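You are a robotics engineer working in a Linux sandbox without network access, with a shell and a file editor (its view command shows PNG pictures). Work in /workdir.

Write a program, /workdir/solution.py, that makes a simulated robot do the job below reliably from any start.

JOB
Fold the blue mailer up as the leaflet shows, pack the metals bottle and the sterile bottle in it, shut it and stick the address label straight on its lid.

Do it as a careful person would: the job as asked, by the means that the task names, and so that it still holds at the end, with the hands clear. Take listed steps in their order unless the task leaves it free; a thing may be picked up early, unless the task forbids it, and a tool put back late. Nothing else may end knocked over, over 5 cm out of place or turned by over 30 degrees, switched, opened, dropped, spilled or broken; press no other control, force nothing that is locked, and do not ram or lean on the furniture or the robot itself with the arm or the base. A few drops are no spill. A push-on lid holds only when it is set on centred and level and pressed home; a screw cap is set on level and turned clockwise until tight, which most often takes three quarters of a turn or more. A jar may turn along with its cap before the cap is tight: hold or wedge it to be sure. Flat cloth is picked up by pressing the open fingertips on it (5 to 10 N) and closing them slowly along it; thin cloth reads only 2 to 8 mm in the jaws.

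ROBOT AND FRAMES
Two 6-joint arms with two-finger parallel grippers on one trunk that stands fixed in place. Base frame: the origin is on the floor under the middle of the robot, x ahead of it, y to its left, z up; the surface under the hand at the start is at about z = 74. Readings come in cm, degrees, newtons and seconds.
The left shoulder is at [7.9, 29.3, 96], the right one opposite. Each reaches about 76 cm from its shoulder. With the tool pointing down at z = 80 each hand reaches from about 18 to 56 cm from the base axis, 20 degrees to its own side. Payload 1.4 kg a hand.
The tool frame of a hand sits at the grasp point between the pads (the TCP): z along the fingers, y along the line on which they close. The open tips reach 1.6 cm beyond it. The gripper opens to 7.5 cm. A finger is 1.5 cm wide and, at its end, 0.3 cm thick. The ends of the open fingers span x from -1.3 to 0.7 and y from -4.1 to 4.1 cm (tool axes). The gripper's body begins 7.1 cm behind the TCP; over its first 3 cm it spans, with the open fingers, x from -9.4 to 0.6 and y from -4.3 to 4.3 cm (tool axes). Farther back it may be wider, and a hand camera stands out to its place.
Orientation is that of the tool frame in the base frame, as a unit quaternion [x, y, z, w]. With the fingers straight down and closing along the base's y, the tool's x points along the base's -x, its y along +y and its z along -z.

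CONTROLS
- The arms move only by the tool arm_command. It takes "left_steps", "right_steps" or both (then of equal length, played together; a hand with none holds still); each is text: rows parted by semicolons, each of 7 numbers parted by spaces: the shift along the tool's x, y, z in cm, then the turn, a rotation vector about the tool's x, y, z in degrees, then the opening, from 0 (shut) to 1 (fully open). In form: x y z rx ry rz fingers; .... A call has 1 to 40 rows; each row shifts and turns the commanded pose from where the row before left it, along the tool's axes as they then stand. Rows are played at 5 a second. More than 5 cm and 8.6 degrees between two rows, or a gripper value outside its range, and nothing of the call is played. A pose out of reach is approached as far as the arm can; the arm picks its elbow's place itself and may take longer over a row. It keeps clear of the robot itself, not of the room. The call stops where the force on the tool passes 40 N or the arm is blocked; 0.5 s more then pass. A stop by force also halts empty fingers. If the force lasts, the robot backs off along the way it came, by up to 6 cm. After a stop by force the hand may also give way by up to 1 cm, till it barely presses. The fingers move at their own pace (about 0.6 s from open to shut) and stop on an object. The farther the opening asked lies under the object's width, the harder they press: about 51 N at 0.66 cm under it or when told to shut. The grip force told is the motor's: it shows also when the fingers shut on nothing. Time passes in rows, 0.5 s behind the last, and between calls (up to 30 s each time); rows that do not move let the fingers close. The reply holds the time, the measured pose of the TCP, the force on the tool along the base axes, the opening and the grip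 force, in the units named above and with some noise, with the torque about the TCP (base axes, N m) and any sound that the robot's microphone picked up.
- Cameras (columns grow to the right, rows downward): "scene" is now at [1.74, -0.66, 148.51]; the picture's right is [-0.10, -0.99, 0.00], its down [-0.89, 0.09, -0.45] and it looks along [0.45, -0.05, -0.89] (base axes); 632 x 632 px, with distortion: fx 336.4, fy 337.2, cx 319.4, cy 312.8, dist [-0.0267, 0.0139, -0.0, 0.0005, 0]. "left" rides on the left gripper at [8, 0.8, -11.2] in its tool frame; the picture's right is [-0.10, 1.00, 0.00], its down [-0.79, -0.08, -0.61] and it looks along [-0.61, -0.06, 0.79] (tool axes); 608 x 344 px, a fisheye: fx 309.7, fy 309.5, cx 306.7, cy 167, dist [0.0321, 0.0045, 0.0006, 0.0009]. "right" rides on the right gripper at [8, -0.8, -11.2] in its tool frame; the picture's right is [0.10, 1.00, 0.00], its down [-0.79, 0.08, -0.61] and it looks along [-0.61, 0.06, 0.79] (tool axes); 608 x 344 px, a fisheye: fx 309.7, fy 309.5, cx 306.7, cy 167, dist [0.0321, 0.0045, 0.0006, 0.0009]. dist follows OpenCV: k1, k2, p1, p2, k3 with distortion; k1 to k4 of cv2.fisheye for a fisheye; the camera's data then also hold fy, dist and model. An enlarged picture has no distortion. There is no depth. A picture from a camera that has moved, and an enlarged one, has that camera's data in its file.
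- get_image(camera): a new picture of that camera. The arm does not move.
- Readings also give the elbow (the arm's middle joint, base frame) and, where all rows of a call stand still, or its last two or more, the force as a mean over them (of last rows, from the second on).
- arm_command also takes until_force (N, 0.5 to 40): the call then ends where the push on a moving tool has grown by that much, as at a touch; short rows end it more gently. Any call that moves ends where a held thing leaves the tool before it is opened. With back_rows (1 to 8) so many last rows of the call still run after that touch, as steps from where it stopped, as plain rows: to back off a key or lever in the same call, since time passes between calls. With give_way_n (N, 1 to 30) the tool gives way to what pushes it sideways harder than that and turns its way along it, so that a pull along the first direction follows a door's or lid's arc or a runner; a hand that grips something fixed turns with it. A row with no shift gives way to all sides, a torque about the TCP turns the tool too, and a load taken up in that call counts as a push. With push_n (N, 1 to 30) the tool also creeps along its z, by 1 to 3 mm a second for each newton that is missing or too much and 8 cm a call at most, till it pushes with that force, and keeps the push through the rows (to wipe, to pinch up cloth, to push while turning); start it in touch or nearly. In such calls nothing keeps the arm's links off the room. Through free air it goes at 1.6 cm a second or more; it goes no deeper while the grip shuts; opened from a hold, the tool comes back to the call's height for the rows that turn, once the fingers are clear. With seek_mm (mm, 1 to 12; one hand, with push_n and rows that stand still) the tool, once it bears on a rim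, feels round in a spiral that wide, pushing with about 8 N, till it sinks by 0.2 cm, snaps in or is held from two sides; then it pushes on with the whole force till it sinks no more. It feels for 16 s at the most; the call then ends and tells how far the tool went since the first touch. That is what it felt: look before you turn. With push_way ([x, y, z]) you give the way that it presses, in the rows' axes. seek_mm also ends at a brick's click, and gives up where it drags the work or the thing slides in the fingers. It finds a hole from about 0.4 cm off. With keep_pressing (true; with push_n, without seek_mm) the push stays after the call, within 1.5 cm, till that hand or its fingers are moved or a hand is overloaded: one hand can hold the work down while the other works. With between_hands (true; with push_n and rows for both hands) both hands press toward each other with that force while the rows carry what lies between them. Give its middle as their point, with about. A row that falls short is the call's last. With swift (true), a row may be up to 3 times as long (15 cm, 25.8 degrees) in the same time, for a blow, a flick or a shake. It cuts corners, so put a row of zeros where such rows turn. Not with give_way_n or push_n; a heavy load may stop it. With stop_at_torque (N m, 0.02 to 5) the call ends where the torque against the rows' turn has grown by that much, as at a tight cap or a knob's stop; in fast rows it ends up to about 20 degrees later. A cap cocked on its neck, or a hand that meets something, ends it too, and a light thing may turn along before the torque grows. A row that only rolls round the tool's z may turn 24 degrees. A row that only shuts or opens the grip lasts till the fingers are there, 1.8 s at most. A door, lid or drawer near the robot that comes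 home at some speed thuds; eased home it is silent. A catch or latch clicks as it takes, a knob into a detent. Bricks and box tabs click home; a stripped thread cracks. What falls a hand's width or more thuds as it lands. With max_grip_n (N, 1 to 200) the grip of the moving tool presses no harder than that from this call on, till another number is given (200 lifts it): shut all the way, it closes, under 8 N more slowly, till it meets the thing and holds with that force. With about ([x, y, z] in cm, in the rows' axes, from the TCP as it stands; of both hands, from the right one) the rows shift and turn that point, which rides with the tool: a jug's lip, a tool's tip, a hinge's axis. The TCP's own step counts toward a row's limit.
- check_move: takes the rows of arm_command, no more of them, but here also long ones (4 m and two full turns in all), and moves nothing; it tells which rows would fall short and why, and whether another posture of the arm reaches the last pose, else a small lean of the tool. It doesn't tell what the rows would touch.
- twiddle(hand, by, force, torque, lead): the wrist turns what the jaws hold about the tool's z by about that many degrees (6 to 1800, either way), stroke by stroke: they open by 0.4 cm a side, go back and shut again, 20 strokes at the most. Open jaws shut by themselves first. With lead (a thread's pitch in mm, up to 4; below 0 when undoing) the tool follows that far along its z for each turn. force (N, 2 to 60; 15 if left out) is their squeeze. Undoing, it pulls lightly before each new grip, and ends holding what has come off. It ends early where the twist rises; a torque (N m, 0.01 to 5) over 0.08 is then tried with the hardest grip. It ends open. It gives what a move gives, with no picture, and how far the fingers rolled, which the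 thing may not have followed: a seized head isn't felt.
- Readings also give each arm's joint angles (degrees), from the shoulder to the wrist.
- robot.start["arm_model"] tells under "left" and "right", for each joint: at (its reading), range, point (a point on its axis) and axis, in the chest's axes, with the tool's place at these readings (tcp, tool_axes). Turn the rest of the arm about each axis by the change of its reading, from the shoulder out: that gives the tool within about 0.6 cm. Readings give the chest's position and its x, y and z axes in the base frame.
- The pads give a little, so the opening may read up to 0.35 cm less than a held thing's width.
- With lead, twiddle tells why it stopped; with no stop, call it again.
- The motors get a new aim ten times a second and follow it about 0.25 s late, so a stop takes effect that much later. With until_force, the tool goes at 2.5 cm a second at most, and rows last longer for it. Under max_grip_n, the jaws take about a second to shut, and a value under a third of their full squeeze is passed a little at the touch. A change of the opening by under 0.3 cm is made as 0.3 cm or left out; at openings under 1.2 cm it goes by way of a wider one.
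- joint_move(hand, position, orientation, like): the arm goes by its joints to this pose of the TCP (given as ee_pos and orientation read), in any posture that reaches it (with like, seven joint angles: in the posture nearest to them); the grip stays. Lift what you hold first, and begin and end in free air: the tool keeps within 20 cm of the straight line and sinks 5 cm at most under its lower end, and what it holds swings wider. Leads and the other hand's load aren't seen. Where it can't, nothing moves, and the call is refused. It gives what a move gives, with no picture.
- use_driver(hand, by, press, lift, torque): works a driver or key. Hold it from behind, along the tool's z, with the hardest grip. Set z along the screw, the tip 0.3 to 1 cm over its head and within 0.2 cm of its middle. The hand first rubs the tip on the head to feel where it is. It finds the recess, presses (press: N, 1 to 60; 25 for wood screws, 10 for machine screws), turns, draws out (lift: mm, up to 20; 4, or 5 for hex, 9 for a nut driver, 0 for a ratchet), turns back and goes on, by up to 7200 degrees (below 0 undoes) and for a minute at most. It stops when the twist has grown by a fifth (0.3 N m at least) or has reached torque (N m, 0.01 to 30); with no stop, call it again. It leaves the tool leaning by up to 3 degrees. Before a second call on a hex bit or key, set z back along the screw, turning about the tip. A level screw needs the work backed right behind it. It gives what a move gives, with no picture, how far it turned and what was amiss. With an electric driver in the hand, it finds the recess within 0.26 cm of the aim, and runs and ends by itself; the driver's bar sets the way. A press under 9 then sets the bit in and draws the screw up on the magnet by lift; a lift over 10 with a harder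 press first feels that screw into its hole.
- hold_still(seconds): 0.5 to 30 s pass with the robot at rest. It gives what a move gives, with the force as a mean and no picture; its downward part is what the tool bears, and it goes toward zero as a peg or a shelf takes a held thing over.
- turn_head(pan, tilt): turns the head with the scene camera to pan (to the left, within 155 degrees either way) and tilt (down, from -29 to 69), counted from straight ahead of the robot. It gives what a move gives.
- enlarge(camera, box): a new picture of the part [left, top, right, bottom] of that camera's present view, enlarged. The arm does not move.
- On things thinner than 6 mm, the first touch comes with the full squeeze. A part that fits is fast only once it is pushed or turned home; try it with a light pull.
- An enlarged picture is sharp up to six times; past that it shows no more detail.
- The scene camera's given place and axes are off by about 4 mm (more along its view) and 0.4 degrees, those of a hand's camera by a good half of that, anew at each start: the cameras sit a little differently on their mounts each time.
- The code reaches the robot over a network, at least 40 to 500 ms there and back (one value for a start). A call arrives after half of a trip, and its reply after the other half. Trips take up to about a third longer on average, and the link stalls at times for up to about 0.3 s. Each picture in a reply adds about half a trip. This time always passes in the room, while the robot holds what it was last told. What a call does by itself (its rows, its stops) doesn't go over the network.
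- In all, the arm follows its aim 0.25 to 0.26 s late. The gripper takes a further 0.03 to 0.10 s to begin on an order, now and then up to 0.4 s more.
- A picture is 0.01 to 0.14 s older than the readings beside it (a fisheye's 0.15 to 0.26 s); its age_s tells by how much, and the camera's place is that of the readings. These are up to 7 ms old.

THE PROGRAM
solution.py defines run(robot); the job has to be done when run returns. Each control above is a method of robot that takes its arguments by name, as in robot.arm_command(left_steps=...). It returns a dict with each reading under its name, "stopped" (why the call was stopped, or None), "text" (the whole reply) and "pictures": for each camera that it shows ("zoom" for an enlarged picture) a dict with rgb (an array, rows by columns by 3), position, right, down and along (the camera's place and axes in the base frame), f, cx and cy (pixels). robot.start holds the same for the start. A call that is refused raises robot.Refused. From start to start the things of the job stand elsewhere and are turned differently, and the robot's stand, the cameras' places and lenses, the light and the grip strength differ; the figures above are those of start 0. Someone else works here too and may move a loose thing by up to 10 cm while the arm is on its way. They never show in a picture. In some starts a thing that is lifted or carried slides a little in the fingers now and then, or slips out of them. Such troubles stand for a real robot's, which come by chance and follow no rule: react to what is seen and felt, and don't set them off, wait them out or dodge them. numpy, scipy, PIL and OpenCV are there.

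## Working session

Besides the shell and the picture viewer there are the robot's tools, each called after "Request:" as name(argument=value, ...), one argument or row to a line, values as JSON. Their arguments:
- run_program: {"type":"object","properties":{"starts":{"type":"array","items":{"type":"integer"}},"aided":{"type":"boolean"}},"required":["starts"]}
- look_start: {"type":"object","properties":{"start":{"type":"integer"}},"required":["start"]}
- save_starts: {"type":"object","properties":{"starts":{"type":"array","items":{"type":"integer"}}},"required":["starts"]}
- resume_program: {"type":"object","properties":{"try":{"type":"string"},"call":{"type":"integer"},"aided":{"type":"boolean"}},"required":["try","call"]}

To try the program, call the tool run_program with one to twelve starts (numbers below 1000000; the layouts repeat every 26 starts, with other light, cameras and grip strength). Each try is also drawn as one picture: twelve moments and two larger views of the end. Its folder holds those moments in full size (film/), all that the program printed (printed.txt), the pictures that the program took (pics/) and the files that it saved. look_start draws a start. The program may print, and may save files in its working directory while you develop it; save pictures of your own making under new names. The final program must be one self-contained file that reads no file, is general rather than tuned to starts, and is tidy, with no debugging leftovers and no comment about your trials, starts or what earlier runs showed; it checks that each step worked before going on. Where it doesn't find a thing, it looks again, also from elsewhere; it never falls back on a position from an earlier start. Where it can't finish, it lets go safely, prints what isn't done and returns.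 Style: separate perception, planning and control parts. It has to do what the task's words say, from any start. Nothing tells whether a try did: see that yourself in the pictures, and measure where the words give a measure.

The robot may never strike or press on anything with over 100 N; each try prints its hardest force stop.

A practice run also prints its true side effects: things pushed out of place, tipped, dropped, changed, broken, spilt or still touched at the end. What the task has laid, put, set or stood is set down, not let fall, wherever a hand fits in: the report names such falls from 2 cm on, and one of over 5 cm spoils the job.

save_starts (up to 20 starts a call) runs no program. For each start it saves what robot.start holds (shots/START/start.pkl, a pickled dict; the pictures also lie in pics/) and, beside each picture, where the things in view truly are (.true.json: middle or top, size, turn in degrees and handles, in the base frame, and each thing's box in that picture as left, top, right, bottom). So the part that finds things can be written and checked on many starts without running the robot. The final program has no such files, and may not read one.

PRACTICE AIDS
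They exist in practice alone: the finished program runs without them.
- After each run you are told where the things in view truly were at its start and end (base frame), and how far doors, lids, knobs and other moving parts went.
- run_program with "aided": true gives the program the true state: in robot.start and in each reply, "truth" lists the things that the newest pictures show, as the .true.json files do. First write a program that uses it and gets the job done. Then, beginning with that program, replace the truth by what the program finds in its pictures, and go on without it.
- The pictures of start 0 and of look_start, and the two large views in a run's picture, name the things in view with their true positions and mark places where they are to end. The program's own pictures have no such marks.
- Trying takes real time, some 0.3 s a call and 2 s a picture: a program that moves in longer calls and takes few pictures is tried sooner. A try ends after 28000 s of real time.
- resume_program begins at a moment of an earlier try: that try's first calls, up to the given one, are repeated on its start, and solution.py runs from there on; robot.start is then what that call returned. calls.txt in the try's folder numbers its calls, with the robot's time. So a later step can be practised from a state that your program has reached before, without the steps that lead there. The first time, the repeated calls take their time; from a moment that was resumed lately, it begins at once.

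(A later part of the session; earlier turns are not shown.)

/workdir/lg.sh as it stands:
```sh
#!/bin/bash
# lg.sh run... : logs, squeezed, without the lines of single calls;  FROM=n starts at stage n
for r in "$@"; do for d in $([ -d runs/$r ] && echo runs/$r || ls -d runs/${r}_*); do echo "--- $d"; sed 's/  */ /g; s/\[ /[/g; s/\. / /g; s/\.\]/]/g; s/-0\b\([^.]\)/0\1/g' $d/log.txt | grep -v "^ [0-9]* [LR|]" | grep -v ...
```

```bash
cd /workdir && cat p/50_job.py
```

```text
# ======================================================================================================
# The job
# ======================================================================================================

BOTTLES = tuple(CAP_CHANNEL)
HEAD_TILT = 62
TUCK_REST = 58


def both(parts, value):
    return {f'{hand} {part}': value for hand in HANDS for part in parts}


class Job:
    """The steps in their order. Each is checked with the cameras, and tried again if it didn't work."""

    def __init__(self, body):
        self.body, self.scene = body, Scene(body)
        self.hands, self.bench = Hands(body, self.scene), self.scene.bench
        self.chains = {hand: arm.chain for hand, arm in body.arms.items()}

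    @property
    def mailer(self):
        return self.scene.mailer

    @property
    def angles(self):
        return self.scene.mailer.angles

    def expect(self, angles):
        self.scene.mailer = self.mailer.folded(angles)

    def steps(self):
        return {'finding the things': self.survey,
                'laying the blank square': self.lay_out,
                'checking the arms against the blank': self.calibrate,
                'raising the front and back walls': self.raise_walls,
                'turning the ears in': self.fold_ears,
                'rolling the side walls': self.roll_sides,
                'folding the wings and the tuck flap': self.fold_lid_flaps,
                'packing the bottles': self.pack,
                'shutting the lid': self.shut,
                'sticking the label on': self.stick_label}

    def run(self):
        left = self.steps()
        try:
            for name, step in self.steps().items():
                step()
                del left[name]
        except Trouble as trouble:
            print(f'Stopped because {trouble}. Not done: {", ".join(left)}.')
            self.hands.withdraw()
        with contextlib.suppress(Trouble):
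            self.hands.park()

    # ---- What the steps share ----

    def insist(self, fault, work, look, done, passable=None, tries=4):
        """Works and looks till the work is done; after the last try a passable result will do."""
        for _ in range(tries):
            if done():
                return
            try:
                work()
            except Trouble:
                self.hands.withdraw()
            look()
        if not (passable or done)():
            raise Trouble(fault)

    def look(self, ranges=None, guesses=({},)):
        self.hands.rest()
        if self.scene.look(ranges, guesses) < 0.85:
            self.hands.park()
            self.scene.mailer = self.scene.finder(self.body.overview()).search(self.mailer, 25, 60)
            if self.scene.look(ranges, guesses) < 0.7:
                raise Trouble('the mailer does not look as it should')

    def find(self, *names):
        """Looks for things; for those that aren't seen at once, again with the head turned and the arms elsewhere."""
        for out, pan in ((8, 0), (0, 14), (10, -14)):
            self.hands.park(out)
            view = self.body.turn_head(pan, HEAD_TILT)
            names = [name for name in names if not self.scene.find(view, name)]
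            if not names:
                break
        if pan:
            self.body.turn_head(0, HEAD_TILT)
        if names:
            raise Trouble(f'the {names[0]} is not to be seen')

    def hand_for(self, thing):
        return 'left' if thing.origin[1] > self.mailer.origin[1] else 'right'

    def set_aside(self, name, card, suits):
        bottle, others = self.bench.bottles[name], self.bench.balls(name)
        hand = self.hand_for(bottle)
        plan = plan_carry(self.chains[hand], hand, bottle, spots_aside(hand, bottle, self.bench, others, card, suits),
                          ASIDE_LEANS, np.vstack([others, card_balls(self.mailer, 0.6)]))
        if not plan:
            raise Trouble(f'the {name} is out of reach')
        self.hands.carry(name, plan)

    def clear_away(self, path, needs):
        """Sets aside the bottles that are in the way of the mailer on a path, or of the hands' aims."""
        card = np.vstack([pose.cloud()[::3] for pose in path])

        def clear(bottle):
            return not in_the_way(self.chains, bottle, card, needs)

        for name in [name for name, bottle in self.bench.bottles.items() if not is_inside(self.mailer, bottle)]:
            self.insist(f'the {name} is in the way', lambda: self.set_aside(name, card, clear), lambda: self.find(name),
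                        lambda: clear(self.bench.bottles[name]), lambda: True, tries=2)

    def make_room(self, needs, hands=HANDS, from_edge=6.0, ample=9.0):
        """Moves the mailer and the bottles as a step needs it, and gives the hand that suits the step best.

        Needs gives the aims of the step for a mailer and a leading hand.
        """
        start = self.mailer
        square = start.moved(*start.origin[:2], FACING) if abs(wrap(start.yaw - FACING)) > 6 else start
        places = {hand: best_place(self.chains, square, self.bench, needs(square, hand), from_edge, ample) for hand in hands}
        hand = min(hands, key=lambda each: places[each][1])
        goal = places[hand][0]
        path = straight_path(start, goal.world(MIDDLE), wrap(goal.yaw - start.yaw))
        self.clear_away(path, needs(goal, hand))
        if np.abs(goal.pose - start.pose).max() > 1:
            if self.angles['lid'] > 20 and min(self.angles[f'{each} outer'] for each in HANDS) > 80:
                self.hands.shift(path)
            elif self.angles['front'] > 65:
                self.hands.tow(towing_hand(self.chains, path, self.bench.balls()), path)
            else:
                self.hands.slide(sliding_stroke(path), path, 10)
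            self.look()
        return hand

    # ---- Getting ready ----

    def survey(self):
        self.hands.park()
        self.scene.survey_bench(self.body.turn_head(0, HEAD_TILT))
        self.find('mailer', 'label', *BOTTLES)

    def lay_out(self):
        """Turns the blank's front wall to the robot, which takes a fingertip of each hand."""
        goal = best_place(self.chains, Mailer(40, 4, FACING), self.bench, {}, FRONT_ON_TABLE)[0]

        def work():
            slip = np.clip(0.4 * wrap(FACING - self.mailer.yaw), -12, 12)
            path = turning_path(self.mailer, goal.moved(*goal.origin[:2], FACING + slip), self.bench)
            stroke = turning_stroke(self.chains, path, self.bench)
            self.clear_away(path, stroke)
            self.hands.slide(stroke, path, 9)

        def within(turn, shift):
            return lambda: abs(wrap(self.mailer.yaw - FACING)) < turn and np.linalg.norm(self.mailer.origin - goal.origin) < shift

        self.insist('the blank does not turn', work, self.look, within(7, 5), within(20, 12), tries=10)

    def calibrate(self):
        """Finds the head camera's error, and each arm's from its camera's pictures of the flat blank."""
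        self.hands.park()
        self.scene.look()
        self.scene.calibrate_head()
        for hand in HANDS:
            misfits = []
            self.insist(f'the {hand} camera does not find the blank', lambda: misfits.append(self.hands.calibrate(hand)),
                        lambda: (self.hands.park(), self.scene.look()), lambda: min(misfits, default=9) < 1.0,
                        lambda: bool(misfits), tries=3)

    # ---- Folding ----

    def prise(self, flap, creases, hands, tops, enough, least, from_edge=6.0):
        """Lifts a flat flap till its creases keep so much of a bend that a finger gets under it."""
        tops = itertools.chain(tops, itertools.repeat(tops[-1]))

        def work():
            top = next(tops)
            hand = self.make_room(lambda mailer, each: Prising(mailer, each, flap).needs(top), hands, from_edge)
            self.hands.prise(Prising(self.mailer, hand, flap), top)

        def lifted(angle):
            return lambda: sum(self.angles[name] for name in creases) >= angle

        self.insist(f'the {creases[0]} flap does not come up', work, lambda: self.look(dict.fromkeys(creases, (0, 36))),
                    lifted(enough), lifted(least), tries=6)

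    def fold_wall(self, fold, enough, least, ear_angle=None):
        """Pushes the front or the back wall round; past upright its ears meet the side flaps and bend outward."""
        name, ears = fold.panel, [f'{fold.panel} ear']

        def work():
            hand = self.make_room(fold.needs)
            other, excess = OTHER[hand], 0.0
            if name == 'front' and self.angles[name] < 30:
                excess = self.hands.touch_off(hand, self.mailer.aim((SIDE[hand] * 5.5, -2, 0), attitude(hand, *fold.keys[0][3:]), 0), CARD)
                self.hands.rest([hand])
            self.hands.pin({other: fold.pin(self.mailer, other)}, fold.force, OPEN_APPROACH)
            self.hands.push_round(fold, hand, excess)
            self.expect({name: max(rest_after(fold.keys[-1][0]), self.angles[name])} | (both(ears, ear_angle) if ear_angle else {}))
            self.hands.rest([hand])
            self.hands.unpin([other], OPEN_APPROACH)

        ranges = {name: (0, 110)} | both(ears, (-60, 30)) | ({'lid': (-18, 30)} | both(['wing'], (-18, 42)) if name == 'back' else {})
        self.insist(f'the {name} wall does not stay up', work, lambda: self.look(ranges),
                    lambda: self.angles[name] >= enough, lambda: self.angles[name] >= least)

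    def raise_walls(self):
        self.prise('front', ['front'], HANDS, (25, 37), 13, 9, FRONT_ON_TABLE)
        if self.angles['back'] + self.angles['base'] < 14:
            hand = self.make_room(lambda mailer, each: {each: Prising(mailer, each, 'back ear').needs(34)[each]
                                                        + Prising(mailer, each, 'back').needs(49)[each]})
            self.prise('back ear', [f'{hand} back ear'], [hand], (36, 42), 9, 6)
            self.prise('back', ['back', 'base'], [hand], (49,), 14, 10)
        self.fold_wall(BACK_UP, 38, 30)
        self.fold_wall(FRONT_OVER, 83, 76, -36)
        self.fold_wall(BACK_OVER, 83, 76, -25)

    def fold_ears(self):
        for hand in HANDS:
            self.fold_ears_of(hand)

    def fold_ears_of(self, hand):
        other, ears = OTHER[hand], {fold.name(hand): fold for fold in (BACK_EAR, FRONT_EAR)}

        def below(angle):
            return [name for name in ears if self.angles[name] < angle]

        def needs(mailer, _):
            return {hand: [aim for name in below(72) for aim in ears[name].needs(mailer, hand)[hand]], other: [base_pin(mailer, other)]}

        def work():
            self.make_room(needs, [hand])
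            self.hands.pin({other: base_pin(self.mailer, other)}, 24)
            for name in below(72):
                self.hands.push_round(ears[name], hand)
                self.expect({name: 82})
            self.hands.unpin([other])

        ranges = dict.fromkeys(ears, (-30, 102)) | dict.fromkeys(('front', 'back'), (70, 100))
        self.insist(f'the {hand} ears do not stay in', work, lambda: self.look(ranges), lambda: not below(72), lambda: not below(55))

    def roll_sides(self):
        """A wing that is bent forward only lets the side flap pass while the back wall still leans back."""
        for hand in sorted(HANDS, key=lambda hand: -self.angles[f'{hand} wing']):
            self.roll_side(hand)

    def roll_side(self, hand):
        """A side wall is locked when both its tabs have clicked and it stays upright."""
        creases = [f'{hand} {part}' for part in ('inner', 'top', 'outer')]
        locked, sprung, flat = (dict(zip(creases, angles)) for angles in ((90, 90, 90), (70, 30, 50), (0, 0, 0)))
        locked |= dict.fromkeys(('front', 'back', f'{hand} front ear', f'{hand} back ear'), 90)

        def clicked():
            return self.body.clicks >= 2

        def upright():
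            return self.angles[creases[2]] > 80

        def work():
            self.make_room(lambda mailer, _: SideWall(mailer, hand).needs(), [hand])
            wall = SideWall(self.mailer, hand)
            self.body.clicks *= upright()
            self.hands.raise_side(wall)
            self.hands.lock_side(wall, clicked)

        def look():
            self.look({creases[2]: (0, 96)}, [locked, sprung, flat])
            if upright() and clicked():
                self.expect(locked)
            elif self.angles[creases[2]] > 30:
                self.expect(dict(zip(creases, (60, 40))))

        self.insist(f'the {hand} wall does not lock', work, look, lambda: clicked() and upright(), tries=5)
        self.scene.locked |= set(locked)

    def fold_lid_flaps(self):
        wings = {hand: f'{hand} wing' for hand in HANDS}

        def work():
            hand = self.make_room(lid_flap_needs)
            other, hands = OTHER[hand], self.hands
            flat = self.angles[wings[other]] < 30
            if flat:
                hands.hold_lid(other)
            else:
                hands.take_front_wall(hand)
                hands.pinch_wing(other)
                hands.leave_front_wall(hand)
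            if self.angles['tuck'] < 35:
                hands.push_round(TUCK, hand)
                self.expect({'tuck': TUCK_REST})
            hands.pinch_wing(hand)
            if flat:
                hands.let_go_of_lid(other)
                hands.pinch_wing(other)
            for each in (other, hand):
                hands.let_go_of_wing(each)
            self.expect(both(['wing'], 103))

        def folded(wing):
            return lambda: min(self.angles[name] for name in wings.values()) >= wing and self.angles['tuck'] >= 35

        def look():
            self.look({'lid': (-18, 30)} | both(['wing'], (-30, 110)), [{'tuck': TUCK_REST}, {'tuck': 5}])
            self.hands.look_from_side()

        self.insist("the lid's flaps do not stay in", work, look, folded(85), folded(75), tries=3)
        self.scene.locked |= set(wings.values())

    # ---- Packing, shutting and labelling ----

    def pack(self):
        self.find(*BOTTLES)
        hands = {self.hand_for(bottle) for bottle in self.bench.bottles.values()}

        def needs(mailer, hand):
            return {each: aims + packing_needs(mailer, each) * (each in hands) for each, aims in Shutting(mailer, hand).needs().items()}

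        self.make_room(needs, ample=13)
        for name in sorted(BOTTLES, key=lambda name: np.linalg.norm(self.bench.bottles[name].origin - self.mailer.origin)):
            self.insist(f'the {name} is not in the mailer', lambda: self.pack_bottle(name), lambda: (self.find(*BOTTLES), self.scene.look({'lid': (-18, 30)})),
                        lambda: is_inside(self.mailer, self.bench.bottles[name]), tries=5)
        self.bench.bottles.clear()

    def pack_bottle(self, name):
        """Sets a bottle in the mailer; one that lies so that no grip serves for this is first laid down elsewhere."""
        hand, others = self.hand_for(self.bench.bottles[name]), self.bench.loose(name)
        slot = max((-SIDE[hand] * SLOT, SIDE[hand] * SLOT), key=lambda u: min(6, distance([self.mailer.world((u, 0, 1.5))], others)))
        balls = np.vstack([self.bench.balls(name), card_balls(self.mailer, 0.6)])

        def packing(bottle):
            return plan_carry(self.chains[hand], hand, bottle, spots_inside(self.mailer, hand, slot), PACKING_LEANS, balls)

        plan = packing(self.bench.bottles[name])
        if plan:
            self.hands.carry(name, plan)
        else:
            self.set_aside(name, self.mailer.cloud(), packing)

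    def shut(self):
        shut = {'lid': 90, 'tuck': 90} | both(['wing'], 92)

        def work():
            self.hands.shut(self.make_room(lambda mailer, each: Shutting(mailer, each).needs(), ample=20))
            self.expect(shut)

        def look():
            self.look({'lid': (-18, 90)}, [{}, {'lid': 52, 'tuck': TUCK_REST}])
            self.hands.look_from_side()

        self.hands.look_from_side()
        self.insist('the lid does not stay shut', work, look, lambda: self.angles['lid'] >= 83)
        self.expect(shut)

    def stick_label(self):
        self.find('label')
        hand, taken = self.hand_for(self.bench.feeder), []
        laying = LabelGrip(hand, label_grip(self.chains[hand], hand, self.bench.feeder).heading, 22)

        def take():
            self.make_room(lambda mailer, _: laying_needs(mailer, laying), [hand])
            self.hands.take_label(label_grip(self.chains[hand], hand, self.bench.feeder))
            self.hands.travel(hand, laying.laying(label_place(self.mailer))[0])
            if not self.scene.label_near(self.bench.feeder, FEEDER_TOP):
                taken.append(hand)

        self.insist('the label does not come off its feeder', take, lambda: taken or (self.find('label'), self.look()), lambda: taken)
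        if self.scene.has_moved():
            self.look()
        self.hands.lay_label(laying)
        self.hands.rest([hand])
        self.hands.rub_label(OTHER[hand])
        self.look()
        label = self.scene.label_near(label_place(self.mailer), LID_TOP)
        if not label or abs(wrap(label.yaw - self.mailer.yaw)) > 8:
            raise Trouble('the label is not seen straight on the lid')


def run(robot):
    Job(Body(robot)).run()
```

```bash
cd /workdir && cat p/48_hands.py
```

```text
class Hands:
    """The moves that the job is made of. Each begins and ends in free air, unless it takes hold of something."""

    def __init__(self, body, scene):
        self.body, self.scene, self.arms = body, scene, body.arms

    # ---- Free air ----

    def travel(self, hand, aim, carrying=None, grip=Body.FULL_GRIP):
        """A move round whatever is in the way; carrying names a bottle that is in the hand."""
        arm, other = self.arms[hand], self.arms[OTHER[hand]]
        balls = np.vstack([card_balls(self.scene.mailer, 0.6), self.scene.bench.balls(carrying)])
        aim = within_reach(arm.chain, aim.with_gap(arm.aim.gap) if aim.gap is None else aim)
        route, _ = Surroundings(arm.chain, hand, other.chain, other.aim, balls).route(arm.aim.but(), aim, 4.5 if carrying else 2.5)
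        self.body.move({hand: route}, speed=2 if carrying else 3.5, turn=5 if carrying else 7.5, grip=grip,
                       free=not carrying, holding=bool(carrying))

    def go(self, aims):
        for hand, aim in aims.items():
            if np.linalg.norm(self.arms[hand].aim.tip - aim.tip) > 3:
                self.travel(hand, aim)

    def rest(self, hands=HANDS):
        self.go({hand: rest_aim(hand, self.scene.mailer) for hand in hands})

    def park(self, out=0.0):
        self.go({hand: park_aim(hand, out) for hand in HANDS})

    def withdraw(self):
        """Stops pushing, lets go and backs off along the fingers, after a move that went wrong."""
        low = {hand: arm.actual.but(gap=arm.aim.gap) for hand, arm in self.arms.items() if arm.aim.tip[2] < TABLE + 16}
        with contextlib.suppress(Trouble):
            self.body.move(low, rows=4)
        for hand in low:
            with contextlib.suppress(Trouble):
                loose = self.arms[hand].actual.but(gap=min(JAW, self.arms[hand].gap + 1.5))
                self.body.move({hand: loose}, rows=5)
                self.body.move({hand: loose.but(3 * Z - 4 * loose.axes[:, 2])}, speed=1)

    def let_go(self, hand, gap):
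        """Eases the grip and the push together and then opens the jaws; gives the aim at which the hand is left."""
        arm = self.arms[hand]
        held, loose = arm.aim, arm.actual.but(gap=gap)
        easing = [held.toward(loose, part).with_gap(arm.gap - 0.33) for part in (0.25, 0.5, 0.7, 0.85)]
        self.body.move({hand: easing + [loose] * 4}, rows=1)
        return arm.aim

    def calibrate(self, hand):
        """Learns an arm's errors from its camera's pictures of the flat blank; gives their misfit in pixels."""
        arm, blank, sightings = self.arms[hand], self.scene.mailer, []
        for aim in sighting_aims(arm.chain, hand, blank, self.scene.bench.balls()):
            self.travel(hand, aim)
            sighting = Sighting(self.body.hand_view(hand), arm)
            if sighting.match(blank, arm.errors):
                sightings.append(sighting)
        self.scene.check_unmoved()
        if len(sightings) < 5:
            raise Trouble('too few pictures show the blank')
        errors, misfits = fit_arm(blank, sightings)
        arm.believe(errors)
        return np.mean(misfits)

    # ---- Pressing and sliding ----

    def press(self, aims, force):
        """Stands fingertips, which are just over their aims, on the card and keeps them pressing."""
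        self.body.move({hand: [aim, aim.but(push=-force * Z)] for hand, aim in aims.items()}, speed=0.5)
        for _ in range(2):
            self.body.move({hand: self.arms[hand].actual.but(gap=aim.gap, push=-force * Z) for hand, aim in aims.items()}, rows=2)

    def pin(self, aims, force, approach=PIN_APPROACH):
        """Holds the mailer down at each hand's aim; approach gives the shifts that lead there."""
        ways = {hand: shifted(self.scene.mailer, hand, aim, approach) for hand, aim in aims.items()}
        for hand, way in ways.items():
            self.travel(hand, way[0])
        self.scene.check_unmoved()
        self.body.move({hand: way[1:] for hand, way in ways.items()}, free=True)
        self.press(aims, force)
        self.scene.mailer = self.scene.mailer.resting_on('base')

    def unpin(self, hands, approach=PIN_APPROACH):
        here = {hand: self.arms[hand].actual.but(gap=self.arms[hand].aim.gap) for hand in hands}
        self.body.move({hand: shifted(self.scene.mailer, hand, here[hand], [(0, 0, 0), *approach[::-1]]) for hand in hands})

    def slide(self, stroke, path, force):
        """Drags the mailer along a path, as far as the stroke goes, with fingertips that press on it."""
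        self.pin({hand: aims[0] for hand, aims in stroke.items()}, force)
        lifts = {hand: (self.arms[hand].aim.tip - aims[0].tip) * Z for hand, aims in stroke.items()}
        self.body.move({hand: dragging([aim.but(lifts[hand]) for aim in aims], force) for hand, aims in stroke.items()}, rows=3)
        self.scene.mailer = path[min(map(len, stroke.values())) - 1].resting_on('base')
        self.unpin(stroke)

    def take_front_wall(self, hand):
        aim = on_front_wall(self.scene.mailer, hand, 4.5)
        self.travel(hand, aim.but(6 * Z))
        self.scene.check_unmoved()
        self.body.move({hand: aim}, free=True)
        self.body.move({hand: aim.with_gap(0)}, rows=5)
        self.scene.mailer = self.scene.mailer.resting_on('base')

    def leave_front_wall(self, hand):
        here = self.arms[hand].actual
        self.body.move({hand: [here.but(gap=0), here.but(gap=4.5)]}, rows=4)
        self.body.move({hand: here.but(7 * Z, gap=4.5)})

    def tow(self, hand, path):
        """Takes the mailer along a path by its front wall."""
        self.take_front_wall(hand)
        aims = [on_front_wall(pose, hand) for pose in path]
        self.body.move({hand: [aim.but(0.4 * Z) for aim in aims] + aims[-1:]}, speed=1, turn=3)
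        self.scene.mailer = path[-1].resting_on('base')
        self.leave_front_wall(hand)

    def shift(self, path):
        """Takes the folded box along a path between the two hands."""
        for hand in HANDS:
            self.travel(hand, at_side_wall(path[0], hand, 3).but(5 * Z))
        self.scene.check_unmoved()
        self.body.move({hand: at_side_wall(path[0], hand, 2) for hand in HANDS}, free=True)
        self.body.move({hand: [at_side_wall(path[0], hand)] + [at_side_wall(pose, hand, 0, 4) for pose in path] for hand in HANDS}, rows=3)
        self.scene.mailer = path[-1]
        self.body.move({hand: [at_side_wall(path[-1], hand, off) for off in (0, 3)] for hand in HANDS}, rows=4)

    def touch_off(self, hand, aim, height=0.0):
        """How much too high the fingertips are read, as felt on a surface of that height under an aim."""
        low = aim.but(Z * (TABLE + height + standoff(aim.axes, Z) - aim.tip[2]))
        self.travel(hand, low.but(6 * Z))
        self.body.move({hand: low.but(1.2 * Z)}, free=True)
        self.body.move({hand: [low, low.but(-0.4 * Z, push=-3 * Z)]}, speed=0.4)
        excess = self.arms[hand].actual.tip[2] - low.tip[2]
        self.body.move({hand: low.but((excess + 1) * Z)}, speed=0.4)
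        return excess

    # ---- Folding ----

    def prise(self, plan, top):
        """Lifts the edge of a flat flap by tilting the hand so far."""
        hand, move, press = plan.hand, self.body.move, plan.press
        snug, rest = plan.span - 0.9, 0.45 * top
        self.travel(hand, plan.aim(-1, 0.6, 8))
        self.scene.check_unmoved()
        move({hand: plan.aim(-1, 0.6, 1)}, free=True)
        move({hand: [plan.aim(-1, 0.6), plan.aim(-1, 0.6, 0, 8, None, 0.4)]}, speed=0.3)
        pinching = ([plan.aim(-1, 0, 0, 8, snug, 0.4)] * 3
                    + [plan.aim(-1, 0, 0, force, snug, 3 / force) for force in np.linspace(8, press, 4)])
        tilting = ([plan.aim(-1, -0.3, 0, press, plan.shut, 3 / press)] * 2
                   + [plan.aim(tilt, -0.3, 0, press, plan.shut, max(0, 0.1 - tilt / 20)) for tilt in range(1, top + 1, 3)])
        easing = ([plan.aim(tilt, -0.3, 0, press, plan.shut, 0) for tilt in np.arange(top - 2, rest, -3)]
                  + [plan.aim(rest, -0.3, 0, press / 2, plan.shut, 0)])
        move({hand: pinching}, rows=1, grip=plan.grip)
        with contextlib.suppress(Stopped):
            move({hand: tilting}, rows=1, grip=plan.grip)
        move({hand: easing}, rows=1, grip=plan.grip)
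        wide = min(JAW, self.arms[hand].gap + 1.4)
        move({hand: plan.aim(rest, -0.3, 0, 0, wide)}, rows=4)
        move({hand: [plan.aim(rest, -0.3, 2, 0, wide), plan.aim(10, 0, 8, 0, wide)]})

    def push_round(self, fold, hand, excess=0.0):
        """Pushes a panel round its crease; the mailer has to be held."""
        mailer = self.scene.mailer
        before, forth, back, after = fold.in_reach(self.arms[hand].chain, mailer, hand).aims(mailer, hand)
        self.travel(hand, before[0])
        self.body.move({hand: [aim.but(excess * Z) for aim in before[1:]]}, free=True)
        self.body.follow(hand, [aim.but(excess * Z, push=aim.push) for aim in forth], lead=fold.lead, speed=fold.speed)
        self.body.move({hand: back + after}, speed=1.3)

    def raise_side(self, wall):
        """Rolls a side wall over its ears, and keeps it between the jaws."""
        hand, other, move, mailer = wall.hand, OTHER[wall.hand], self.body.move, wall.mailer
        arm, wedge, roll, holding = self.arms[hand], wall.wedge(), wall.roll(), on_front_wall(mailer, other).but(push=-10 * Z)
        self.take_front_wall(other)
        if mailer.angles[hand + ' outer'] < 30:
            self.travel(hand, wedge[0].but(5 * Z))
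            move({hand: wedge[0]}, free=True)
            move({other: on_front_wall(mailer, other, 0, wall.TILT).but(0.3 * Z)}, turn=2)
            move({hand: wedge[1]}, speed=1.2)
            move({other: holding}, turn=2)
            self.body.follow(hand, wedge[2:], lead=2, speed=1)
        else:
            self.travel(hand, shifted(mailer, hand, roll[0], [(3, 0, 2)])[0])
            move({hand: roll[0], other: holding})
        for aim in roll[1:-1]:
            move({hand: aim}, speed=0.65, grip=25, trimmed=aim is not roll[1])
            arm.take_up_lag(0.6)
        if arm.actual.tip[2] > arm.aim.tip[2] + 1.5:
            raise Trouble('the side wall does not go round')
        self.leave_front_wall(other)
        self.rest([other])
        move({hand: roll[-1]}, speed=0.65, grip=25, trimmed=True)
        move({hand: roll[-1].with_gap(0)}, rows=5, trimmed=True)
        if not 0.3 < arm.gap < 2:
            raise Trouble('the side wall does not fold double')
        if arm.gap > 1:
            move({hand: wall.rocked(10, 30)}, rows=6)

    def lock_side(self, wall, clicked):
        """Leans the jaws in, farther and farther, till the tabs of the wall between them have clicked."""
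        hand, move = wall.hand, self.body.move
        for fresh_grips in (2, 1, 0):
            move({hand: wall.rocked(0)}, rows=5)
            for lean in (-12, -17, -22, -27, -32):
                if not clicked():
                    move({hand: wall.rocked(lean, -150)}, rows=6)
            loose = self.let_go(hand, 3.4)
            if clicked() or not fresh_grips:
                break
            move({hand: [wall.rocked(0).but(gap=gap) for gap in (2.2, 0)]}, rows=6, grip=25)
        move({hand: loose.but(-8 * loose.axes[:, 2])})

    def hold_lid(self, hand):
        """Takes the standing lid between the jaws, reaching over a wing that is still flat."""
        mailer = self.scene.mailer
        self.travel(hand, astride_lid(mailer, hand, 8, 3, 6))
        self.scene.check_unmoved()
        self.body.move({hand: astride_lid(mailer, hand, -2.2, 3, 6)}, free=True)
        self.body.move({hand: astride_lid(mailer, hand, -2.2, 0, 0)}, rows=6)

    def let_go_of_lid(self, hand):
        self.body.move({hand: astride_lid(self.scene.mailer, hand, -2.2, 3, 6)}, rows=5)
        self.body.move({hand: astride_lid(self.scene.mailer, hand, 8, 3, 6)})

    def pinch_wing(self, hand):
        """Takes a wing round its crease and holds it to the lid; the mailer has to be held till then."""
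        mailer = self.scene.mailer
        aims = wing_wrap(mailer, hand)
        self.travel(hand, shifted(mailer, hand, aims[0], [(6, 1, 1)])[0])
        self.body.move({hand: aims[0]}, free=True)
        self.body.follow(hand, aims, lead=4, speed=1.2)
        self.body.move({hand: astride_lid(mailer, hand, -2.2, 0.2, 0)}, rows=7)

    def let_go_of_wing(self, hand):
        aims = [aim.but(push=aim.push / 2) for aim in wing_wrap(self.scene.mailer, hand, 1.6)[:-7:-1]]
        self.body.move({hand: aims[0]}, rows=6)
        self.body.move({hand: aims + shifted(self.scene.mailer, hand, aims[-1], [(2, 0, 0)])}, speed=0.4)
        self.body.move({hand: shifted(self.scene.mailer, hand, aims[-1], [(8, 0, 2)])}, speed=1.2)

    def look_from_side(self):
        """Brings the angles of the lid and the tuck flap up to date with a hand's camera."""
        mailer = self.scene.mailer
        hand = max(HANDS, key=lambda each: room(self.arms[each].chain, side_view(mailer, each)))
        self.travel(hand, side_view(mailer, hand))
        self.scene.mailer = fit_lid(self.body.hand_view(hand), mailer)

    def shut(self, hand):
        """Shuts the lid; the tuck flap's spring pushes the mailer back against the other hand."""
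        other, mailer, move = OTHER[hand], self.scene.mailer, self.body.move
        stop = backstop(mailer, other)
        self.pin({other: stop}, 16, BACKSTOP_APPROACH)
        play = (self.arms[other].actual.tip - stop.tip) @ mailer.axes[:, 1]
        plan = Shutting(mailer.moved(*mailer.world(play * Y)[:2], mailer.yaw), hand)
        far, near = plan.approach()
        self.travel(hand, far)
        move({hand: near}, free=True)
        for aims in plan.leading():
            self.body.reach(hand, aims, speed=0.8)
        for aim in plan.pressing():
            move({hand: aim}, speed=0.5)
        move({hand: [aim.but(), aim.but(6 * Z)]}, speed=0.5)
        self.unpin([other], BACKSTOP_APPROACH)

    # ---- Bottles ----

    BOTTLE_GRIP = 18

    def carry(self, name, plan):
        """Takes a bottle where the hand's camera sees it and sets it down at the plan's goal; back, if the mailer has moved."""
        hand, bottles = plan.hand, self.scene.bench.bottles
        move = functools.partial(self.body.move, grip=self.BOTTLE_GRIP, holding=True)
        self.travel(hand, plan.taking(bottles[name])[0])
        seen = fit_bottle(self.body.hand_view(hand), name, bottles[name], 3, 20)
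        if not seen:
            raise Trouble(f'the {name} is no longer where it was')
        _, over, down = plan.taking(seen)
        move({hand: [over, down]}, speed=1)
        move({hand: down.with_gap(0)}, rows=7)
        if not BOTTLE - 0.6 < self.arms[hand].gap < BOTTLE + 0.5:
            raise Trouble(f'the {name} was not gripped')
        back = [down.but(height * Z, gap=0) for height in (4.3, 0.8, 0)]
        setting, bottles[name] = plan.setting(), plan.goal
        move({hand: back[0]}, speed=1)
        self.travel(hand, setting[0], name, self.BOTTLE_GRIP)
        if self.scene.has_moved():
            setting, bottles[name] = back, seen
            self.travel(hand, setting[0], name, self.BOTTLE_GRIP)
        move({hand: setting[1:-1]}, speed=1.2)
        move({hand: setting[-1].but(push=-2 * Z)}, speed=0.4)
        loose = self.arms[hand].actual.but(0.1 * Z, gap=BOTTLE + 1.2)
        self.body.move({hand: loose}, rows=4)
        self.body.move({hand: [loose.but(-5 * loose.axes[:, 2]), loose.but(Z - 11 * loose.axes[:, 2])]}, speed=1.2)

    # ---- Label ----

    def take_label(self, grip):
        hand, move, bench = grip.hand, self.body.move, self.scene.bench
        self.travel(hand, grip.taking(bench.feeder)[0].but(4 * Z))
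        seen = fit_label(self.body.hand_view(hand), bench.feeder, FEEDER_TOP, turn=10)
        if not seen:
            raise Trouble('the label is no longer where it was')
        before, under, closing, held = grip.taking(seen)
        move({hand: before}, free=True)
        move({hand: under}, speed=0.6)
        move({hand: [closing, held]}, rows=5)
        move({hand: grip.peeling(seen)}, speed=0.5)

    def line_up_label(self, grip):
        """Holds the label over its place; gives that place as the hand has to aim at it."""
        place = aimed = label_place(self.scene.mailer)
        expected, height, slope = grip.hovering(place)
        for _ in range(2):
            self.body.move({grip.hand: grip.laying(aimed)[0]}, speed=0.6)
            seen = self.scene.label_near(expected, height, slope)
            if seen:
                aside = seen.local(expected.origin)[0]
                aimed = Frame(*aimed.world(aside * X)[:2], aimed.yaw + wrap(expected.yaw - seen.yaw))
        return aimed

    def lay_label(self, grip):
        """Lays the held label on the lid; the other hand holds it there while the fingers come off its glue."""
        hand, other, move, mailer = grip.hand, OTHER[grip.hand], self.body.move, self.scene.mailer
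        self.go({hand: grip.laying(label_place(mailer))[0]})
        place = self.line_up_label(grip)
        laying = grip.laying(place)
        move({hand: laying[:2]}, speed=0.6)
        move({hand: laying[2:]}, speed=0.4)
        self.pin({other: on_label(mailer, other, 1.6)}, 14, LABEL_APPROACH)
        loose = grip.at(place, (0, -2.6, LID_TOP + 0.5), 2.2)
        move({hand: loose}, rows=6)
        move({hand: loose.but(mailer.way(0, -5, 0))}, speed=0.3)
        move({hand: loose.but(mailer.way(0, -5, 6))})

    def rub_label(self, hand):
        """Presses the label on, place by place, with a hand that already stands on it."""
        for v in (3.2, 0, -1.6, -3.2):
            here, aim = self.arms[hand].aim, on_label(self.scene.mailer, hand, v)
            self.body.move({hand: [here.but(), here.but(1.8 * Z), aim.but(1.8 * Z), aim] + [aim.but(push=-8 * Z)] * 2}, speed=0.6)
        self.unpin([hand], LABEL_APPROACH)
```

```bash
cd /workdir && FROM=5 ./lg.sh 120_start12; grep -n "^class \|^def \|^[A-Z_]* = " p/30_planning.py
```

```text
--- runs/120_start12
== 5 rolling the side walls
 carry#369-381 sterile left (15, 0, 0, 0) -> [33 52 -90]
 find#386 sterile [33 52 -92] d [-0.1 -0.5] -3
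 STOP 405 stopped in row 6 (left hand): the held thing left the tool; the commanded pose is now the measured one
 SOUND 422 heard: click, click
 lock_side#411-424 left clicks 2
 look#426 (42.9 9.5 -88)d[0 0]+1 ov0.94 LO=89
 tow#426-433 right -> [41 14 -88]
 look#436 (40.8 13.8 -89)d[0 0]+0 ov0.97 
 SOUND 464 heard: click, click
 lock_side#461-466 right clicks 2
 look#468 (41.0 14.9 -89)d[0 0]+0 ov0.97 RO=90(85)
 done #468 t0 cpu12
== 6 folding the wings and the tuck flap
 tow#468-475 right -> [42 8 -89]
 look#478 (41.6 8.1 -89)d[0.1 0 ]+0 ov0.93 
 stray 0.04
 push_round#482-491 left tuck 0.0
 look#519 (38.3 8.7 -92)d[0 -0.1]+1 ov0.97 LW=20 RW=4
 side#522 lid=0?(3) tuck=1(-6)
 tow#522-529 left -> [30 4 -92]
 look#532 (30.8 3.1 -92)d[0.1 -0.1]+1 ov0.97 
 LACK right 0.0 [35 -14 83] 7.7 -0.2
 STOP 535 stopped in row 7 (right hand): the force on the tool passed its limit at 42 N (the readings are from after the
 !hold_lid#532-535: stopped in row 7 (right hand): the force on the tool passed its limit at 42 N (t
 look#540 (30.8 3.2 -92)d[0.1 0 ]+1 ov0.97 LW=20 RW=4
 RESET 541 right [0.8 -2.3 1.4 -3 0.4 4 ]
 side#544 lid=0?(3) tuck=1(-6)
 LACK right 0.0 [35 -14 83] 9.3 -0.1
 STOP 547 stopped in row 7 (right hand): the force on the tool passed its limit at 45 N (the readings are from after the
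 !hold_lid#544-547: stopped in row 7 (right hand): the force on the tool passed its limit at 45 N (t
 look#552 (30.8 3.2 -92)d[0.1 0 ]+1 ov0.97 LW=20 RW=4
 RESET 553 right [1.5 -2.6 2.4 -5.4 0.5 5.9]
 side#556 lid=0?(3) tuck=1(-9)
GAVE UP the lid's flaps do not stay in
7:def standoff(axes, normal):
12:def across(hand, inward, forward=28.0):
17:def by_finger(frame, place, axes, gap, toward, push=(0, 0, 0)):
23:def shifted(frame, hand, aim, shifts):
28:def rest_aim(hand, mailer):
33:def park_aim(hand, out=0.0):
38:def sighting_aims(chain, hand, blank, balls):
50:HAND_CORNERS = np.array([(x, y, z) for x in (-9.4, 0.6) for y in (-4.5, 4.5) for z in (-8.7, -12)] + [(8, 0, -12.8)])
51:SPARE = 5.0
54:def room(chain, aim):
61:LEANS = sorted([(pitch, 0, 0) for pitch in range(-24, 49, 2)]
66:def within_reach(chain, aim):
77:def swing(chain, start, end):
88:def arm_balls(chain, aim, hand):
101:def gripper_points(aim):
107:def clearance(chain, hand, aim, balls):
119:def distance(points, balls):
123:def bottle_balls(bottle):
127:def card_balls(mailer, above=0.0):
133:class Bench:
153:class Surroundings:
208:def best_place(chains, mailer, bench, needs, from_edge=6.0, ample=9.0):
240:MIDDLE = np.array([0, 4.0, 0])
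241:PRESS_SPOTS = np.array([spot for spot in grid(np.arange(-18, 19, 3), np.arange(-8, 25, 3))
245:def in_the_way(chains, bottle, card, needs):
252:def dragging(aims, press):
258:def straight_path(start, middle, turn):
266:def turning_path(start, goal, bench):
292:def turning_stroke(chains, path, bench):
313:PIN_APPROACH = [(0, -3, 10), (0, -0.5, 4), (0, 0, 1)]
314:OPEN_APPROACH = [(4, -1, 11), (0, 0, 1)]
317:def base_pin(mailer, hand, out=4.6, gap=5.5, lean=0.0):
323:def at_side_wall(mailer, hand, off=0.0, force=0.0):
328:def on_front_wall(mailer, hand, gap=0.0, tilt=0.0):
334:def towing_hand(chains, path, balls):
343:def sliding_stroke(path):
351:def flat_pin(u, v, gap, lean, heading=0.0):
361:def rest_after(angle):
366:SHUT_FINGERS = np.array([(x, side * (0.22 + 0.177 * depth), -depth) for depth in np.arange(0, 3.01, 0.05)
370:def behind_panel(state, name, spot, axes):
379:def crease_stiffness(name):
387:def crease_torque(name, angle, rest):
393:class Fold:
449:BACK_UP = Fold('back', [(8, 11.3, 16, 55, 15, 0), (30, 10, 15.5, 55, 10, 0), (50, 8, 14.5, 55, 0, 0), (80, 7, 12, 58, -10, 0),
452:FRONT_OVER = Fold('front', [(8, 5.5, -10.1, 20, 25, 90), (45, 5.5, -9.6, 25, 25, 90), (72, 5.5, -9.2, 30, 24, 88),
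455:BACK_OVER = Fold('back', [(44, 7.5, 14.5, 55, 0, 0), (80, 6.5, 13, 58, -10, 0), (110, 6.5, 11.5, 55, -10, 0),
458:BACK_EAR = Fold('back ear', [(-38, 13.4, 7.2, 50, 10, 0), (0, 13, 7.2, 50, 5, 0), (35, 13, 7.2, 50, 5, -15),
461:FRONT_EAR = Fold('front ear', [(-50, 13, -7.4, 20, 25, 50), (0, 13, -7.4, 25, 30, 45), (35, 13, -7.4, 32, 32, 45),
464:TUCK = Fold('tuck', [(-30, 3.5, 23.7, 55, -10, 0), (40, 3.5, 23.7, 55, -10, 0), (80, 3.5, 23.5, 52, -5, 0), (119, 3.5, 23.2, 48, 7, 0)],
468:FRONT_ON_TABLE = 11.9
471:class Prising:
497:class SideWall:
538:def astride_lid(mailer, hand, out, before, gap, push=(0, 0, 0)):
546:def wing_wrap(mailer, hand, radius=2.4):
557:def lid_flap_needs(mailer, hand):
563:def side_view(mailer, hand):
568:BACKSTOP_APPROACH = [(8, 3, 3), (0, 1, 1.2), (0, 0, 1)]
571:def backstop(mailer, hand):
576:class Shutting:
625:def bottle_grip(bottle, hand, lean, end=0.0, askew=0.0, tilt=0.0):
631:class Carry:
647:def plan_carry(chain, hand, bottle, goals, leans, balls):
668:def spots_aside(hand, bottle, bench, others, card, suits):
677:def spots_inside(mailer, hand, u):
685:def is_inside(mailer, bottle):
690:ASIDE_LEANS = (15, 0, 30, 45)
691:PACKING_LEANS = (40, 34)
692:SLOT = 2.9
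695:def packing_needs(mailer, hand):
700:class LabelGrip:
744:def label_grip(chain, hand, label):
755:def label_place(mailer):
759:def laying_needs(mailer, grip):
764:LABEL_APPROACH = [(2, 1, 7), (0, 0, 1)]
767:def on_label(mailer, hand, v):
```

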